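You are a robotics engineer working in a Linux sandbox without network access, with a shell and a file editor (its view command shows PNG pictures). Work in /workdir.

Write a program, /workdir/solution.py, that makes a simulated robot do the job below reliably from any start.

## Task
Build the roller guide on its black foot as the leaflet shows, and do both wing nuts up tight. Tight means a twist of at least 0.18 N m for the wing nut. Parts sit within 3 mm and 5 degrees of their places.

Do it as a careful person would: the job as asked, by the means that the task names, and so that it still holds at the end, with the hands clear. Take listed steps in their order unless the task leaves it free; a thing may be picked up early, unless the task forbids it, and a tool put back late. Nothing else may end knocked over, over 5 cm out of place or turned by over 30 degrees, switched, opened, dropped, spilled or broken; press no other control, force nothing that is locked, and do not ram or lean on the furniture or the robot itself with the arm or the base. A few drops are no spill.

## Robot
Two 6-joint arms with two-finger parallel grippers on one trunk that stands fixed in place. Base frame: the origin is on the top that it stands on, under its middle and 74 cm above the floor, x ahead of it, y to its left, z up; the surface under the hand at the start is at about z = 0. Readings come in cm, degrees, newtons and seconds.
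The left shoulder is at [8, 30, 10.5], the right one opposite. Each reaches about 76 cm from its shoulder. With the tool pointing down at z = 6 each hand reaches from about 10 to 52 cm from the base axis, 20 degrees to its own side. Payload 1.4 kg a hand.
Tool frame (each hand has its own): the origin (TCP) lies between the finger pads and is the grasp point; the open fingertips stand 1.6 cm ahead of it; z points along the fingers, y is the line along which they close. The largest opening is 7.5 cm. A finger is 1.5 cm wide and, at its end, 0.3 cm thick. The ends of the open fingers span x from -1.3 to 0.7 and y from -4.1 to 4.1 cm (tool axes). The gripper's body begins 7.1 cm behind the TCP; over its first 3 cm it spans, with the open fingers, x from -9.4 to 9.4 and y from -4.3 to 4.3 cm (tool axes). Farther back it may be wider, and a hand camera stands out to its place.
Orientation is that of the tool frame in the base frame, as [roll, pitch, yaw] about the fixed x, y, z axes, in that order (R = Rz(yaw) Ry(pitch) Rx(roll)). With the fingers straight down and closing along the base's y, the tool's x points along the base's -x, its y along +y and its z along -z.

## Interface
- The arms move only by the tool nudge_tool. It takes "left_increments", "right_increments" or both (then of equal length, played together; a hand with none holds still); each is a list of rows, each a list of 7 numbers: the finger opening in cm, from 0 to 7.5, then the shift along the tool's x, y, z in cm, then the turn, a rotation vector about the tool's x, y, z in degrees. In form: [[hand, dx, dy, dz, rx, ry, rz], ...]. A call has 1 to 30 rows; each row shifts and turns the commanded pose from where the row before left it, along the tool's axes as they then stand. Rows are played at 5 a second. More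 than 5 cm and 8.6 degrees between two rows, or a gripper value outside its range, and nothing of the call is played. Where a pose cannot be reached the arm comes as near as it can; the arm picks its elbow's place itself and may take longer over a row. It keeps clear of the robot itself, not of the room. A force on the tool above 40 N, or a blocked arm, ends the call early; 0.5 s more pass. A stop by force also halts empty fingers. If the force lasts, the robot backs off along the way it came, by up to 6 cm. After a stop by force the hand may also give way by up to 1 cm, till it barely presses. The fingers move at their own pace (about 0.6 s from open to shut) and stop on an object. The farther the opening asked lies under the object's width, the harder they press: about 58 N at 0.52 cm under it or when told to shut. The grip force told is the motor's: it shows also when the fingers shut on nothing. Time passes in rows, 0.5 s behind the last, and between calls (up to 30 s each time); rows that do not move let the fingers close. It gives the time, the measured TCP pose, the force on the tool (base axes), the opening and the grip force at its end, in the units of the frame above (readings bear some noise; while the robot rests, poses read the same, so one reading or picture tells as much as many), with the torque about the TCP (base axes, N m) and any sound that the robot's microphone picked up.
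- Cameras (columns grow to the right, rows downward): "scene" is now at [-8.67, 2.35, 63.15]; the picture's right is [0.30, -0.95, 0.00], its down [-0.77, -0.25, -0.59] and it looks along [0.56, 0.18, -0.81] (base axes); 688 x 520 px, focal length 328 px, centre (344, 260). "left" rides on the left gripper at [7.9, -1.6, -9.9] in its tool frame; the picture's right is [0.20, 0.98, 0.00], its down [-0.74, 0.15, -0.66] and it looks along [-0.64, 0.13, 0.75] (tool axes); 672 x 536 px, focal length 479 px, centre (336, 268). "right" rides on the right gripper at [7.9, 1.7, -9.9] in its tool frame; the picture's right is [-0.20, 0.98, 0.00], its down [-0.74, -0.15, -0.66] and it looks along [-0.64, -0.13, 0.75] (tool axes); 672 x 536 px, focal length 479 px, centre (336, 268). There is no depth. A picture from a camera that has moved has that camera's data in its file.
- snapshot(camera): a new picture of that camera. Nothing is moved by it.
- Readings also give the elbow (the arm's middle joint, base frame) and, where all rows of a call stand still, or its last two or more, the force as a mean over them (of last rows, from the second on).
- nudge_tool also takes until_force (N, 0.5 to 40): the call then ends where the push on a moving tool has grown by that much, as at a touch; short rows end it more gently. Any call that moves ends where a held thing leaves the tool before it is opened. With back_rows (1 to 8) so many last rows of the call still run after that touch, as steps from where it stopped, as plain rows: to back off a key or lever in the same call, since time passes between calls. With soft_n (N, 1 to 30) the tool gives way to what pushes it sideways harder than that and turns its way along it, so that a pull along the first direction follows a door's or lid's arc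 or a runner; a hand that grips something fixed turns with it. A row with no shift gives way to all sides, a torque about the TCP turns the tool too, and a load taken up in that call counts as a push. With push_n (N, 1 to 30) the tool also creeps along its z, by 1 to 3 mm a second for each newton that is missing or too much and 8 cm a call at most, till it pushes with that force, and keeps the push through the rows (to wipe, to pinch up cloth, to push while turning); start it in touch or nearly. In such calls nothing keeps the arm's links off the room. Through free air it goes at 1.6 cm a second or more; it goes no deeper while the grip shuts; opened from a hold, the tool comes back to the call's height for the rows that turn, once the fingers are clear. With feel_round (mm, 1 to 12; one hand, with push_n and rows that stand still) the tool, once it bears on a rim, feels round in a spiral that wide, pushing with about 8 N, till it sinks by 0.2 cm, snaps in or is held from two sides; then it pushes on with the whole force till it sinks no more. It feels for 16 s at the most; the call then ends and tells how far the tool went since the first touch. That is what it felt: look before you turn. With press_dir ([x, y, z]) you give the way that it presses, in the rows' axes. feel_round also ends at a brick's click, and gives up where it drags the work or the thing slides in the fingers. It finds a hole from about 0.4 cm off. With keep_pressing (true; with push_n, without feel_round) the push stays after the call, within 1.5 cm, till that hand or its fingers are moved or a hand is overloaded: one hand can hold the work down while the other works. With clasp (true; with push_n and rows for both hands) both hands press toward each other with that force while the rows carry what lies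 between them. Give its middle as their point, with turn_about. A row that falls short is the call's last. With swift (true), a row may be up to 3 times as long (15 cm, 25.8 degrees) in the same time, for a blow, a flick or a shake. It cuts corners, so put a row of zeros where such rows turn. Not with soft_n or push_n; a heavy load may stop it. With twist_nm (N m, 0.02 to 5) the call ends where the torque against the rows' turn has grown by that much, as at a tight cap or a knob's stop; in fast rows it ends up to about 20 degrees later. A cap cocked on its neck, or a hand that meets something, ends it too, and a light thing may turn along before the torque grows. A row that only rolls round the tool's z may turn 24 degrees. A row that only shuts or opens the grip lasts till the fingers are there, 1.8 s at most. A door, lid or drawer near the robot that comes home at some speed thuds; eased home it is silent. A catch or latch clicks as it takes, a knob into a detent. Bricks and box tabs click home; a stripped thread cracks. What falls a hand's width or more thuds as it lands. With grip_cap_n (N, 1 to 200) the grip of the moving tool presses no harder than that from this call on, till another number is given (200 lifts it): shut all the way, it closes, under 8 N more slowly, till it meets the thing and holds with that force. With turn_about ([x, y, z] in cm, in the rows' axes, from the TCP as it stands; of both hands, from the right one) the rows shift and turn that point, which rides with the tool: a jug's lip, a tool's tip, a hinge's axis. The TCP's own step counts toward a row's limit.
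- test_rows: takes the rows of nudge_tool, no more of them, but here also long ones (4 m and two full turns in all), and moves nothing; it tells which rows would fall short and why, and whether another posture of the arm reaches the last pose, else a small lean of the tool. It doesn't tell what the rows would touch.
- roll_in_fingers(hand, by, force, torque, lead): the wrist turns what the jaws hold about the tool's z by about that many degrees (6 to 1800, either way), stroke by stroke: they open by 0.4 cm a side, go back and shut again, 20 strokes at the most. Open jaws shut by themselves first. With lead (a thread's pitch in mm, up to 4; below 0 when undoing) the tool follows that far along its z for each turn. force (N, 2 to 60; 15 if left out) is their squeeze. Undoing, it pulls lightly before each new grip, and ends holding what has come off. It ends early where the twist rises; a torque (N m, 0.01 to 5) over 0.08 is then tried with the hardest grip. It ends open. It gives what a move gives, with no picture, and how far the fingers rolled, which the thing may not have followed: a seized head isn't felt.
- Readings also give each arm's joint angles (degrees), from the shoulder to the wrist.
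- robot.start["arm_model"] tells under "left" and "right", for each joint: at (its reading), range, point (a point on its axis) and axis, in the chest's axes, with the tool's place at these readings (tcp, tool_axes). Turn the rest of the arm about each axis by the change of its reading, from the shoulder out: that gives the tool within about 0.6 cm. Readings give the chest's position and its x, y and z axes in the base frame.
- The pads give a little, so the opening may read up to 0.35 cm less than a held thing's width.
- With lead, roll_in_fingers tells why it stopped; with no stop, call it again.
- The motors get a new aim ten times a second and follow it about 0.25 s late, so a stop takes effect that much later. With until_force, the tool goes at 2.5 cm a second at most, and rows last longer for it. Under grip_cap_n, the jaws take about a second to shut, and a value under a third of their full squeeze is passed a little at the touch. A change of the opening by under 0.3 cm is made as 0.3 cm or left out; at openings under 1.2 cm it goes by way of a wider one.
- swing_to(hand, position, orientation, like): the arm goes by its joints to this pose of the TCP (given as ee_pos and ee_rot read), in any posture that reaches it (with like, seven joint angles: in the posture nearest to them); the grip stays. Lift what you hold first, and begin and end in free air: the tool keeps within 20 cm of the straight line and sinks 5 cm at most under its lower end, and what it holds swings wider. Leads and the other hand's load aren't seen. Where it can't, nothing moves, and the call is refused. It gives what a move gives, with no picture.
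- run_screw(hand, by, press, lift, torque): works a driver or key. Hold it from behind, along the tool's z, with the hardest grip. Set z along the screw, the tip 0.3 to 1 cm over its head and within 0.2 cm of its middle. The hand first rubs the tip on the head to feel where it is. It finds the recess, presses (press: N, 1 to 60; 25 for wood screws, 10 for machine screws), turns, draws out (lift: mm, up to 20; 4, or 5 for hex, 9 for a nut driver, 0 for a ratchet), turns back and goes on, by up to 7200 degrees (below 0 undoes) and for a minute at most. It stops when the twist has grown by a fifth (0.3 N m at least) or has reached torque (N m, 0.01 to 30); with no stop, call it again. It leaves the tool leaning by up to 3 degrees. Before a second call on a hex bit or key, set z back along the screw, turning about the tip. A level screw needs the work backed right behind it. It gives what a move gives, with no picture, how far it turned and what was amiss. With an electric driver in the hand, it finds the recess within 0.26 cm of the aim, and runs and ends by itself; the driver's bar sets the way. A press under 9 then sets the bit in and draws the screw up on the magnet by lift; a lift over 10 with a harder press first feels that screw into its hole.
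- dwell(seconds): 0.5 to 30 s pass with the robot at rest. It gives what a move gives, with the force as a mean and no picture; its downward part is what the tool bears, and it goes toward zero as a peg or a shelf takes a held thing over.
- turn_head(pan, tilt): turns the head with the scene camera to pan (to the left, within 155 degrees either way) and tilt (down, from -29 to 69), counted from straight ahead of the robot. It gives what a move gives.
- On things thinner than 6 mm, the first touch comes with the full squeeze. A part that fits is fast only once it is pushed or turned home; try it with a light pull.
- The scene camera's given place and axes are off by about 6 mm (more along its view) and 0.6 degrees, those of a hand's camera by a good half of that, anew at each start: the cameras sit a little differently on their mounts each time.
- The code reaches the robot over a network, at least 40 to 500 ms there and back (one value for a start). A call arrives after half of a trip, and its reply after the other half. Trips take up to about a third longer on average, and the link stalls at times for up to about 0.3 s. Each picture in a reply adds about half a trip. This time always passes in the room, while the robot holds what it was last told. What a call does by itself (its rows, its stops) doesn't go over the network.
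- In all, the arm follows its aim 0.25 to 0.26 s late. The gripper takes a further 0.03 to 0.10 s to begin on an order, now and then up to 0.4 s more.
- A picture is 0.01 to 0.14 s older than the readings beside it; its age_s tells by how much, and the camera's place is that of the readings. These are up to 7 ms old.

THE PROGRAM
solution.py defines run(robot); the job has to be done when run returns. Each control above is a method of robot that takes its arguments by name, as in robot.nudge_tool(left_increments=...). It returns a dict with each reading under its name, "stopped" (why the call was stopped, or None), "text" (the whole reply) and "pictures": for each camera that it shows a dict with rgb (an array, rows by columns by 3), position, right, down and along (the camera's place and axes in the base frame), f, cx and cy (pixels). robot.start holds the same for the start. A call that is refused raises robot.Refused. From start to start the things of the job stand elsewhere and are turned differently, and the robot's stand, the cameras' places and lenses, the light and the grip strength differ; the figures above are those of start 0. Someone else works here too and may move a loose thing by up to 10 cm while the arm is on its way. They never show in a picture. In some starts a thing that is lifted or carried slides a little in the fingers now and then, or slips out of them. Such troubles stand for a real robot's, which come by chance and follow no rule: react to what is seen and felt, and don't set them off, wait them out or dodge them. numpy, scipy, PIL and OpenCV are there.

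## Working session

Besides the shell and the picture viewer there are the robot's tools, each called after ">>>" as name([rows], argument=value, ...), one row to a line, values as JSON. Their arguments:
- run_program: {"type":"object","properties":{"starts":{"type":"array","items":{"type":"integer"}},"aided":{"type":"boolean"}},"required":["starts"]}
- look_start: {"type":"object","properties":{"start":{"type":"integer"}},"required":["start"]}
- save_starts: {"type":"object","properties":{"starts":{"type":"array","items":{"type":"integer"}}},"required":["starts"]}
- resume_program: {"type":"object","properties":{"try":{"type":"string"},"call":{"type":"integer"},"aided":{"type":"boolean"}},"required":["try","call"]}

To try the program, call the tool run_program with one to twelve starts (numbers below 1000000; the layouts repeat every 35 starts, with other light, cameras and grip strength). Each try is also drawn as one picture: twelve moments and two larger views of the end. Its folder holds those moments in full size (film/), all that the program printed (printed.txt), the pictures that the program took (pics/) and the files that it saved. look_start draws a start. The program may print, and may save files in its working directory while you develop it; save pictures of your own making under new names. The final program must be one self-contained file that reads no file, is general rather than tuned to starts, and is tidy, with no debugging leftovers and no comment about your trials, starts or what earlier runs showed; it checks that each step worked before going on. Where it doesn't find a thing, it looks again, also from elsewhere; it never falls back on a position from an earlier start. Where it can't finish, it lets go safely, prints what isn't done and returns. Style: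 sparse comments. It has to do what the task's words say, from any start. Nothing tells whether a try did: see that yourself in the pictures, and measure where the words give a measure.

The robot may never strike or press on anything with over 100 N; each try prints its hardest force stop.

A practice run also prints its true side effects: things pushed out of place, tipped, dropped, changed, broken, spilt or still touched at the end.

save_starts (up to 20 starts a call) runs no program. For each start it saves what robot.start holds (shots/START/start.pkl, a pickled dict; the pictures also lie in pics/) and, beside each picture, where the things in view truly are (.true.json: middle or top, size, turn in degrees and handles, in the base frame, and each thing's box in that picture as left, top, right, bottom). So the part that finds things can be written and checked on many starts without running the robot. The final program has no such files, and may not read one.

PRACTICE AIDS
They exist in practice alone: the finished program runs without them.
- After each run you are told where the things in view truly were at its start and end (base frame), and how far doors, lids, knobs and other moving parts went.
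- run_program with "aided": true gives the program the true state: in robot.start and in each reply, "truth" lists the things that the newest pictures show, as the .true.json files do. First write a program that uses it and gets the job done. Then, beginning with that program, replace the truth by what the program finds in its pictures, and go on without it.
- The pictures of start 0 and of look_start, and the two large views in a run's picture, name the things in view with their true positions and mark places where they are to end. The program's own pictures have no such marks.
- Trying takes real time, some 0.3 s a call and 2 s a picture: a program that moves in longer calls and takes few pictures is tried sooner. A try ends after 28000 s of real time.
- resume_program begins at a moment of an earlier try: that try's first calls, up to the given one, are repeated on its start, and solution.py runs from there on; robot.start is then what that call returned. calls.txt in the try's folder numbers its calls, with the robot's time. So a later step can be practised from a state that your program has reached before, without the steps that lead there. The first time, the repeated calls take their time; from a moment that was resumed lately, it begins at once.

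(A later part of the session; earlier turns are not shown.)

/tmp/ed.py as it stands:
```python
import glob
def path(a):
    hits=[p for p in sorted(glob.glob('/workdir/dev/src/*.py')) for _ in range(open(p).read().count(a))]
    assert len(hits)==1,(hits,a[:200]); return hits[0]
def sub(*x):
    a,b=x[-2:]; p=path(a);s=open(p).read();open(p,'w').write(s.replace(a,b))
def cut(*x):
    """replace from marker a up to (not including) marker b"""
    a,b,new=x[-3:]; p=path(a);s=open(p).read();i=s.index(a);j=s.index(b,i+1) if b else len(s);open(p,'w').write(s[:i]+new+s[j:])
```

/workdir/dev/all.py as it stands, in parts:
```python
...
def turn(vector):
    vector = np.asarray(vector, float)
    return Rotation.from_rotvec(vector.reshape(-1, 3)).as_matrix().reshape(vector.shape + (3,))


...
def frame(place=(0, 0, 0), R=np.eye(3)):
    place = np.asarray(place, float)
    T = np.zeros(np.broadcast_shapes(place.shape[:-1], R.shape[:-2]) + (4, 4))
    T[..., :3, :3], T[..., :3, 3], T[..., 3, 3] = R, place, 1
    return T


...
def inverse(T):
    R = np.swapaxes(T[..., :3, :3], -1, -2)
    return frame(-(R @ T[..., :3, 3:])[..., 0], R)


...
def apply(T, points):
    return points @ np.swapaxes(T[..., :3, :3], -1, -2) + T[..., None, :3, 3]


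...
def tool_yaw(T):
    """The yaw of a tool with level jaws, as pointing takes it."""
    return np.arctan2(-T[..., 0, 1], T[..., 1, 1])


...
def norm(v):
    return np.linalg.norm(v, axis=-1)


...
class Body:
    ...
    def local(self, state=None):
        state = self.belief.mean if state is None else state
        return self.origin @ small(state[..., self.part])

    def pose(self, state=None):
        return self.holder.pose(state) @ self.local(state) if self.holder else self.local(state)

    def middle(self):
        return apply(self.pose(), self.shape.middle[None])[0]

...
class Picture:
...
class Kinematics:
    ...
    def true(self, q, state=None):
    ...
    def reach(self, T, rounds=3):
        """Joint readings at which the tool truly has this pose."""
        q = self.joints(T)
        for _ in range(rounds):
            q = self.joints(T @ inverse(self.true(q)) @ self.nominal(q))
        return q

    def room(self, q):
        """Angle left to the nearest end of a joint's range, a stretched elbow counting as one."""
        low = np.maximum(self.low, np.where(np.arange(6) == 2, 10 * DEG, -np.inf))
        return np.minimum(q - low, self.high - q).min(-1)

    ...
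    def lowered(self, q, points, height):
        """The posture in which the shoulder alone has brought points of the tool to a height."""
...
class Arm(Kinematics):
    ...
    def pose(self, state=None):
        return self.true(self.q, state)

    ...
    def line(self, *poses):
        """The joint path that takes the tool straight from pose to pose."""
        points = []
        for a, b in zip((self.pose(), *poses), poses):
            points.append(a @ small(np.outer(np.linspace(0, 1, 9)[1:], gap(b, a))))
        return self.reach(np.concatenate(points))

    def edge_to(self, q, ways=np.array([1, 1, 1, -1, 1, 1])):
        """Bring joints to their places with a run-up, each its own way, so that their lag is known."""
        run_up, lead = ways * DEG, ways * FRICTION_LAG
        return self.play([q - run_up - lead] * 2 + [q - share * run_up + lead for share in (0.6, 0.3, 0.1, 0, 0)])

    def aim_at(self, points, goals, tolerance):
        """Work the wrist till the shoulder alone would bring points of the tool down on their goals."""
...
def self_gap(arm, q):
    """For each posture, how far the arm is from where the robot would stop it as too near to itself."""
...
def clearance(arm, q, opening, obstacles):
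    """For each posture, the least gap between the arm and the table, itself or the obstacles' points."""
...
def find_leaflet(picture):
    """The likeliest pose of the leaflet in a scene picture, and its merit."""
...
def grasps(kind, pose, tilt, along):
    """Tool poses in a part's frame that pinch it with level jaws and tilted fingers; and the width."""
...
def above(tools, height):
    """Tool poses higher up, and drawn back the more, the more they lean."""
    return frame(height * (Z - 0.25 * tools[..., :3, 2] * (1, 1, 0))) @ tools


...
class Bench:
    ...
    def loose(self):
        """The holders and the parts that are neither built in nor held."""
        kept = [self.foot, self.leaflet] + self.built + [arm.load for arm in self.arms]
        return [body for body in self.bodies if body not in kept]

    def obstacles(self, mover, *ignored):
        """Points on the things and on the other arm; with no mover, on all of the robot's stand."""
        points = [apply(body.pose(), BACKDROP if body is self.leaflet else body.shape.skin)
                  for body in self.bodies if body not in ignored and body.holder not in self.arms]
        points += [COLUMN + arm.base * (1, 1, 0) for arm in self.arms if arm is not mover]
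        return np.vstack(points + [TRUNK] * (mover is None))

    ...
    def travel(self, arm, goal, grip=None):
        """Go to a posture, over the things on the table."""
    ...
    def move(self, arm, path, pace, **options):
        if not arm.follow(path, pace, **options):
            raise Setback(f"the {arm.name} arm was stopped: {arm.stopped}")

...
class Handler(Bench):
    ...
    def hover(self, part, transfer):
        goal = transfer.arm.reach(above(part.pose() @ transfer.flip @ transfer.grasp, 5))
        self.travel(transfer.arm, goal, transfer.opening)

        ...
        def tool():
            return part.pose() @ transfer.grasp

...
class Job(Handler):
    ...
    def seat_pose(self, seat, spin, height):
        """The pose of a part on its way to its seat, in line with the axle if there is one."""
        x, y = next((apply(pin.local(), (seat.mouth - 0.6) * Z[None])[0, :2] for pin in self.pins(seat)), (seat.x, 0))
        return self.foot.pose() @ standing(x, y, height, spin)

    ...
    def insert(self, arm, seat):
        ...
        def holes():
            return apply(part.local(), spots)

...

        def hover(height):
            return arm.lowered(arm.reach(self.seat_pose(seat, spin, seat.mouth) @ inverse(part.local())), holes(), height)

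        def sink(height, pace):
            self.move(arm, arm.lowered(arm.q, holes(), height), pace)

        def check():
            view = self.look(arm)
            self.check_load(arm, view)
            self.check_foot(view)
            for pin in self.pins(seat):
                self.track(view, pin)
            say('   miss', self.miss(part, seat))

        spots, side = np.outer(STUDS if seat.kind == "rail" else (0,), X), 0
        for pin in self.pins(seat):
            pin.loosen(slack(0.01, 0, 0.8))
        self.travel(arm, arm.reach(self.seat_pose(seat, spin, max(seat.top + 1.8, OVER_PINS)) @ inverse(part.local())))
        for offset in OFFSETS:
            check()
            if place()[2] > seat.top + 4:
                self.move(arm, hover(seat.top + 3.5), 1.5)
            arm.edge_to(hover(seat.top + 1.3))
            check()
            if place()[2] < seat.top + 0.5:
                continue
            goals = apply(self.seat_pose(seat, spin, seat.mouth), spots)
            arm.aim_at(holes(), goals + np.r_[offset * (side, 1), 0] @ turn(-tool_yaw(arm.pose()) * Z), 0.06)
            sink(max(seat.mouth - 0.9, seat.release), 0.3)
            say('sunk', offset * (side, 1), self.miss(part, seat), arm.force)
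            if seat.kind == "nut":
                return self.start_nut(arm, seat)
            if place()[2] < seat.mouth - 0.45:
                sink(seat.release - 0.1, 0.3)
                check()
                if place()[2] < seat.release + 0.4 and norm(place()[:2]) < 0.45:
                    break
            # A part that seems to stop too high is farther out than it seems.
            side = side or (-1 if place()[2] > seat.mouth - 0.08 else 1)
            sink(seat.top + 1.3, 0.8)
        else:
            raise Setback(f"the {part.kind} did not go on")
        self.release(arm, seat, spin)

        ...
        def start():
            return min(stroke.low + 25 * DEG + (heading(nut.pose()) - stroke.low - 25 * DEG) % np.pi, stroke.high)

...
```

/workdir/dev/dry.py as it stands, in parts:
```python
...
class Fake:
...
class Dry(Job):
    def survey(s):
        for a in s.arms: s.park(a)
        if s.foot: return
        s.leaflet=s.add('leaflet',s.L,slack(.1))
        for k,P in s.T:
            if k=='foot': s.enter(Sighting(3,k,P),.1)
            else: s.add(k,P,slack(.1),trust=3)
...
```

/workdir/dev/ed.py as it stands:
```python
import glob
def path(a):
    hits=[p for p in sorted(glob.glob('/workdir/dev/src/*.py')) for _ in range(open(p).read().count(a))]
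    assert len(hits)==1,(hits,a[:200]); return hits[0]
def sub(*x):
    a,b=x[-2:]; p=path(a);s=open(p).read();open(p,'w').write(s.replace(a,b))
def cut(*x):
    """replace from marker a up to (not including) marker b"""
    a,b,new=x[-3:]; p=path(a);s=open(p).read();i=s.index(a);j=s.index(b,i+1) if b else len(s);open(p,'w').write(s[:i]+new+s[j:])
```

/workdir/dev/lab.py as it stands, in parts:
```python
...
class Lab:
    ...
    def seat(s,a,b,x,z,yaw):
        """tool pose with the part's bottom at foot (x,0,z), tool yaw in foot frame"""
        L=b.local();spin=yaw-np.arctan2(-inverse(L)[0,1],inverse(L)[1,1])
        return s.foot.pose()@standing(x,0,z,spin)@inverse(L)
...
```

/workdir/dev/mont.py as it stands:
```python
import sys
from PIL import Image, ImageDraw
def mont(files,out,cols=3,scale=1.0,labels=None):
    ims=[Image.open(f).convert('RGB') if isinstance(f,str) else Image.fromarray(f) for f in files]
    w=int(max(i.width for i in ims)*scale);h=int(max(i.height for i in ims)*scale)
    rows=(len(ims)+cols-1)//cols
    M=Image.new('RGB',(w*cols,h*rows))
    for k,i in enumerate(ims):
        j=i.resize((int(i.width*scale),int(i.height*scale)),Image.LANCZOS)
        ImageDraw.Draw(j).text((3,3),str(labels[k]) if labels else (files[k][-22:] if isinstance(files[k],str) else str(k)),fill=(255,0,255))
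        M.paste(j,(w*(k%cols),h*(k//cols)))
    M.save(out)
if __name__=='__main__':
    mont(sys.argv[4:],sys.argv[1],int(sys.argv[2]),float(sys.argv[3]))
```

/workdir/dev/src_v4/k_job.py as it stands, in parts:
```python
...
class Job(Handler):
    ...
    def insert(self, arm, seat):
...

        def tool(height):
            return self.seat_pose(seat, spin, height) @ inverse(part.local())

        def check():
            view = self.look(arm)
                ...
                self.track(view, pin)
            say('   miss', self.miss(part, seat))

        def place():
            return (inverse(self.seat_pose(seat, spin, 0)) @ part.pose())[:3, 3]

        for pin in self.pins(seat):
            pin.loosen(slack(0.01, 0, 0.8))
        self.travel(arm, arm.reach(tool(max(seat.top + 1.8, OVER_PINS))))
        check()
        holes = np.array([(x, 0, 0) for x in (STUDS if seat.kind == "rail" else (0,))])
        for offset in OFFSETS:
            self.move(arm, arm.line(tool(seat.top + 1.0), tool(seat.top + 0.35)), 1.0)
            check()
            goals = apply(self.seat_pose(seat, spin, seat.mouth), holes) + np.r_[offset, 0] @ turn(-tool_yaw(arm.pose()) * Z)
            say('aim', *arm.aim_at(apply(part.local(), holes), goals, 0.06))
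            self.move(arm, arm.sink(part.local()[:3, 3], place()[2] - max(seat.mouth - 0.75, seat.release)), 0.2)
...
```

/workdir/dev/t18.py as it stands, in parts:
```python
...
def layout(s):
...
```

```bash
cd /workdir; grep -n -A14 "def sink" dev/src_v4/*.py | cut -d- -f3- | head -40; grep -n "sink(" dev/src_v4/k_job.py; grep -E "sunk|miss|TRUE" runs/022_start21/say.txt | head -24 | cut -c1-110
```

```text
dev/src_v4/e_motion.py:112:    def sink(self, point, depth):
        """The path that lowers a point of the tool with the shoulder alone."""
        return self.q + np.outer((0.5, 1), np.eye(6)[1]) * -depth / self.rates(point)[1][0, 2, 1]

    def pushing(self, path, point, force):
        """How far the aims must lie beyond a path for a point of the tool to press down with a force."""
        heights = apply(self.true(path[:, None] + np.vstack([np.zeros(6), 1e-4 * np.eye(6)])), point[None])[..., 0, 2]
        return -force * (heights[:, 1:] - heights[:, :1]) / 1e-4 / STIFFNESS


324:            self.move(arm, arm.sink(part.local()[:3, 3], place()[2] - max(seat.mouth - 0.75, seat.release)), 0.2)
 29   64    miss [ 4.7  2.3 73.9 -1.  -0.3]
 31   67    miss [ 2.6  1.  18.5 -0.3 -0.1]
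 33   72 sunk [ 0.3 -0.  15.5 -1.4 -1.2] [-1.8  0.5  9. ]
 35   73    miss [ 2.  -0.4 20.4  0.3  0.4]
 39   81 sunk [ 0.   1.4 15.4 -1.4 -1.7] [-0.6  0.9  6.6]
 41   82    miss [ 1.4  0.5 20.   0.2  0.2]
 45   90 sunk [-2.3  0.1 15.7 -0.6 -1.6] [-1.8  0.2  8. ]
 47   92    miss [ 1.9  0.3 17.6 -1.  -1. ]
 49   96 sunk [ 3.5  2.3 11.4 -2.6 -2.7] [-1.2  0.4  5.2]
 51   98    miss [ 4.6  2.1 12.5  0.4  0.1]
 54  101    miss [ 2.4  0.5 18.  -3.6 -0.4]
 56  105 sunk [ 2.   0.9  9.2 -5.3 -2.2] [-0.1  0.   0. ]
 58  107    miss [ 2.4  0.6  4.3 -0.8 -0. ]
 61  110 TRUE axle [-3.6   0.03  3.1 ] tilt 0 yaw -179.0 foot [18.9, 22.6] 92.00
 70  123    miss [-0.   1.3 77.4  0.2  0.4]
 72  126    miss [ 0.1  1.5 18.3 -0.1 -0.5]
 76  134 sunk [ 0.8 -0.2  9.8 -1.6 -2.6] [-0.4 -0.3  0.2]
 78  135    miss [ 0.1 -0.   4.5  0.1  0.2]
 81  139 TRUE axle [0.  0.  3.1] tilt 0 yaw -88.0 foot [18.9, 22.6] 92.00
 90  152    miss [ 1.6  0.8 76.4  0.   0.7]
 92  155    miss [ 0.5  2.2 17.  -0.2 -0.2]
 94  159 sunk [ 0.5  0.   9.2 -1.1 -2.4] [0.5 0.9 0.9]
 96  160    miss [-0.  -0.1  4.8  0.   0.2]
 99  163 TRUE axle [ 3.6  -0.03  3.1 ] tilt 0 yaw -74.0 foot [18.9, 22.6] 92.00
```

```bash
cd /workdir; cat dev/x8.py | head -50; cat > /tmp/e3.py <<'E'
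from ed import *
sub('''            sink(max(seat.mouth - 0.9, seat.release), 0.3)
''','''            self.move(arm, arm.lowered(arm.q, holes(), max(seat.mouth - 0.85, seat.release)), 0.3)
''')
sub('''            arm.aim_at(holes(), goals + np.r_[offset * (side, 1), 0] @ turn(-tool_yaw(arm.pose()) * Z), 0.06)
''','''            shift = np.r_[offset * (side, 1), 0] @ turn(-tool_yaw(arm.pose()) * Z)
            arm.aim_at(holes(), apply(self.seat_pose(seat, spin, seat.mouth), spots) + shift, 0.06)
''')
sub('''            goals = apply(self.seat_pose(seat, spin, seat.mouth), spots)
''','')
sub('''                sink(seat.release - 0.1, 0.3)
''','''                self.move(arm, arm.line(frame(shift) @ tool(seat.release - 0.1)), 0.4)
''')
sub('''            sink(seat.top + 1.3, 0.8)
''','''            self.move(arm, arm.line(tool(seat.top + 1.3)), 0.8)
''')
cut('''        def hover(height):
            return arm.lowered(''','        def check():','''        def tool(height):
            return self.seat_pose(seat, spin, height) @ inverse(part.local())

''')
sub('''        self.travel(arm, arm.reach(self.seat_pose(seat, spin, max(seat.top + 1.8, OVER_PINS)) @ inverse(part.local())))''',
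'''        self.travel(arm, arm.reach(tool(max(seat.top + 1.8, OVER_PINS))))''')
sub('''                self.move(arm, hover(seat.top + 3.5), 1.5)
            arm.edge_to(hover(seat.top + 1.3))
''','''                self.move(arm, arm.line(tool(seat.top + 3)), 1.5)
            arm.edge_to(arm.lowered(arm.reach(tool(seat.mouth)), holes(), seat.top + 1.3))
''')
E
python /tmp/e3.py; python dev/mont.py /tmp/m.png 1 1.5 shots/12/pics/000_scene.png
```

```text
import re, pickle, time as _t
def run(robot):
    B=Belief(); arms=[Arm(robot,h,B) for h in('left','right')]
    rng=np.random.default_rng(int(robot.start['left_ee_pos'][0]*100)); out=[]
    for a in arms:
        a.swing(np.array([0,-10,80,75,0,0])*DEG)
    t0=_t.time()
    for it in range(4000):
        if len(out)>=450 or _t.time()-t0>600: break
        a=arms[int(rng.random()<0.25)]; sg=np.sign(a.base[1]); q0=a.aim
        z=rng.choice([1,3,6.5,9,14,20])+rng.uniform(0,1.5); pitch=rng.choice([0,0,rng.uniform(0,60)])*DEG; yaw=rng.uniform(-180,180)*DEG if pitch else rng.uniform(-115,115)*DEG
        if rng.random()<0.55:
            az=np.full(26,rng.uniform(-75,40)*DEG*sg); r=np.linspace(30,6,26)+rng.uniform(0,1)+22*np.sin(pitch)*max(np.cos(yaw),0)*np.linspace(1,.6,26)
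        elif rng.random()<0.6:
            r=np.full(26,rng.uniform(19,46)); az=sg*(np.linspace(-50,-105,26)+rng.uniform(0,2))*DEG
        else:
            r=np.linspace(16,38,26)+rng.uniform(0,1); az=np.full(26,sg*rng.uniform(-150,-60)*DEG)
        place=np.c_[6+r*np.cos(az),a.base[1]+r*np.sin(az),np.full(26,z)]
        T=frame(place)@pointing(az+yaw,np.full(26,pitch))@frame(-PAD); Q=a.joints(T)
        ok=(a.room(Q)>2*DEG)&(norm(gap(a.nominal(Q),T))<.01)
        if not ok.any(): continue
        i=ok.argmax(); n=np.argmin(np.r_[ok[i:],False])
        if n<8: continue
        Q=Q[i:i+n]; op=float(rng.choice([1.2,3,5,7.5]))
        ob=np.vstack([TRUNK,SOCKET+a.base*(1,1,0)])
        if clearance(a,Q[-1:],op,ob)[0]>3.5 and clearance(a,Q[::3],op,ob).min()>3.5 or clearance(a,Q[:1],op,ob)[0]<1.5: continue
        up=np.r_[Q[0,0],np.array([-25,78,90,0,0])*DEG]
        P=a.nominal(np.vstack([q0,(q0+up)/2,up,(up+Q[0])/2,Q]))
        rows=np.c_[np.full(len(P)-1,op),gap(P[1:],P[:-1])/([1]*3+[DEG]*3)]
        try: t=robot.test_rows(**{a.name+'_increments':rows.round(2).tolist()})['text']
        except robot.Refused as e: say('refused',str(e)[:80]); continue
        C=[P[0]]
        for row in rows.round(2): C.append(C[-1]@small(row[1:]*np.repeat([1,DEG],3)))
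        out.append(dict(hand=a.name,op=op,Q=a.joints(np.array(C[4:])),text=t))
    pickle.dump(out,open('guard.pkl','wb')); print(len(out),_t.time()-t0)
```

View /tmp/m.png

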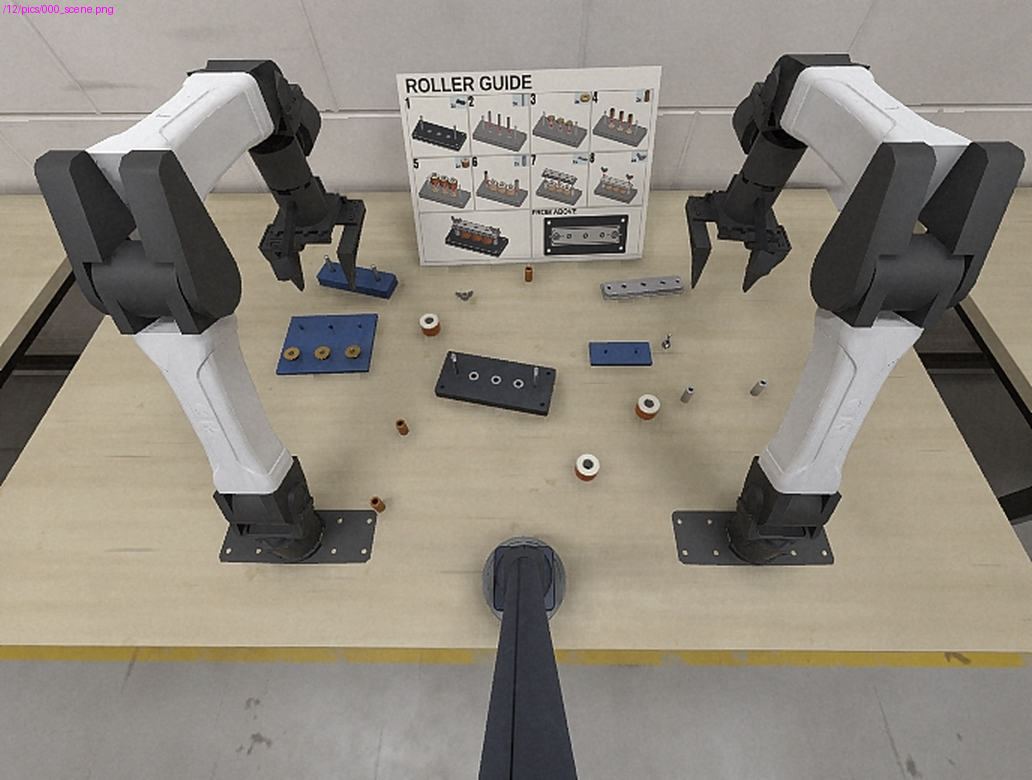

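```bash
cd /workdir; cat > dev/t52.py <<'E'
import sys; sys.path.insert(0,'/workdir/dev')
from dry import *
def job(s):
    st=start(s); r=Fake(st); j=Dry(r); j.T=layout(s); j.L=find_leaflet(Picture(st['pictures']['scene']))[1]; j.survey(); return j
if __name__=='__main__':
  for s,xy in ((12,(9.8,19.8)),(32,(74.4,34.4))):
    j=job(s); part=min(j.loose(),key=lambda b:norm(b.middle()[:2]-xy)); rows=[]
    for arm in j.arms:
        ob=j.obstacles(arm,part)
        for tilt in TILTS:
            holds,w=grasps(part.kind,part.pose(),tilt,0); tools=part.pose()@holds
            if not len(tools): continue
            Q=arm.reach(np.stack([tools,above(tools,2),above(tools,5)],1))
            for q,T in zip(Q,tools):
                if arm.room(q).min()>-6*DEG and norm(gap(arm.true(q[0]),T)[:3])<.3:
                    rows.append((arm.name,round(tilt/DEG),round(tool_yaw(T)/DEG),(arm.room(q)/DEG).round(1),(q[0]/DEG).round(),self_gap(arm,q).round(1)+arm.shyness,clearance(arm,q,w+.8,ob).round(1)))
    rows.sort(key=lambda r:-min(r[-1].min(),r[3].min()/3))
    for r in rows[:7]: print(*r)
    print()
E
OMP_NUM_THREADS=1 python dev/t52.py
```

```text
left -40 -45 [15.1 10.2  3. ] [-55.  21. 112.  87.   7.  -8.] [0.9 1.1 2.6] [0.4 0.6 2. ]
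left -35 -45 [17.9 12.9  5.6] [-56.  16. 115.  84.   6.  -9.] [0.9 1.  2.4] [0.4 0.5 1.9]
left -30 -45 [20.2 15.1  7.6] [-56.  11. 117.  82.   6. -10.] [0.8 1.  2.3] [0.3 0.5 1.8]
left -30 -30 [21.2 16.   8.4] [-48.   9. 119.  81.   9. -16.] [0.8 1.  2.3] [0.3 0.5 1.8]
left -25 -45 [22.3 17.1  9.6] [-57.   5. 120.  79.   5. -11.] [0.8 0.9 2.2] [0.3 0.4 1.7]
left -25 -30 [23.1 17.8 10.2] [-49.   3. 122.  79.   8. -17.] [0.8 0.9 2.2] [0.3 0.4 1.7]
right -30 -30 [15.2 15.5 16.1] [ 71.  46.  61.  67. -29. 103.] [0.8 1.  2.3] [0.3 0.5 1.6]

left 52 0 [15.4 14.6 11.8] [ 4. 66. 25. 37.  4.  3.] [24.4 24.2 23.9] [-0.2  0.4  3.1]
left 52 15 [12.1 11.1  7.5] [  1.  67.  22.  39. -11.  -8.] [24.2 24.  23.5] [-0.2  0.8  3.8]
left 55 0 [23.4 23.1 21.4] [ 4. 62. 33. 29.  4.  3.] [25.  24.9 24.7] [-0.7  0.2  2.5]
left 55 15 [20.9 20.5 18.5] [  1.  63.  31.  31. -11.  -8.] [24.9 24.8 24.5] [-0.7  0.3  3.2]
left 58 30 [14.4 13.7 10.6] [ -2.  67.  24.  35. -26. -19.] [24.6 24.4 24. ] [-0.9  0.3  2.7]
left 55 -15 [15.4 14.7 11.8] [ 8. 66. 25. 36. 18. 13.] [24.5 24.4 24. ] [-1.1  0.1  2.8]
left 58 -15 [23.1 22.9 21.2] [ 8. 63. 33. 28. 19. 13.] [25.2 25.1 24.8] [-1.2 -0.5  2.2]
```

```bash
cd /workdir; wc -l dev/src/*.py
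```

```text
   122 dev/src/a_base.py
   156 dev/src/b_shapes.py
   323 dev/src/c_belief.py
   116 dev/src/d_arm.py
   121 dev/src/e_motion.py
    77 dev/src/f_view.py
   123 dev/src/g_space.py
   212 dev/src/h_spot.py
   161 dev/src/i_plan.py
   279 dev/src/j_bench.py
   602 dev/src/k_job.py
  2292 total
```

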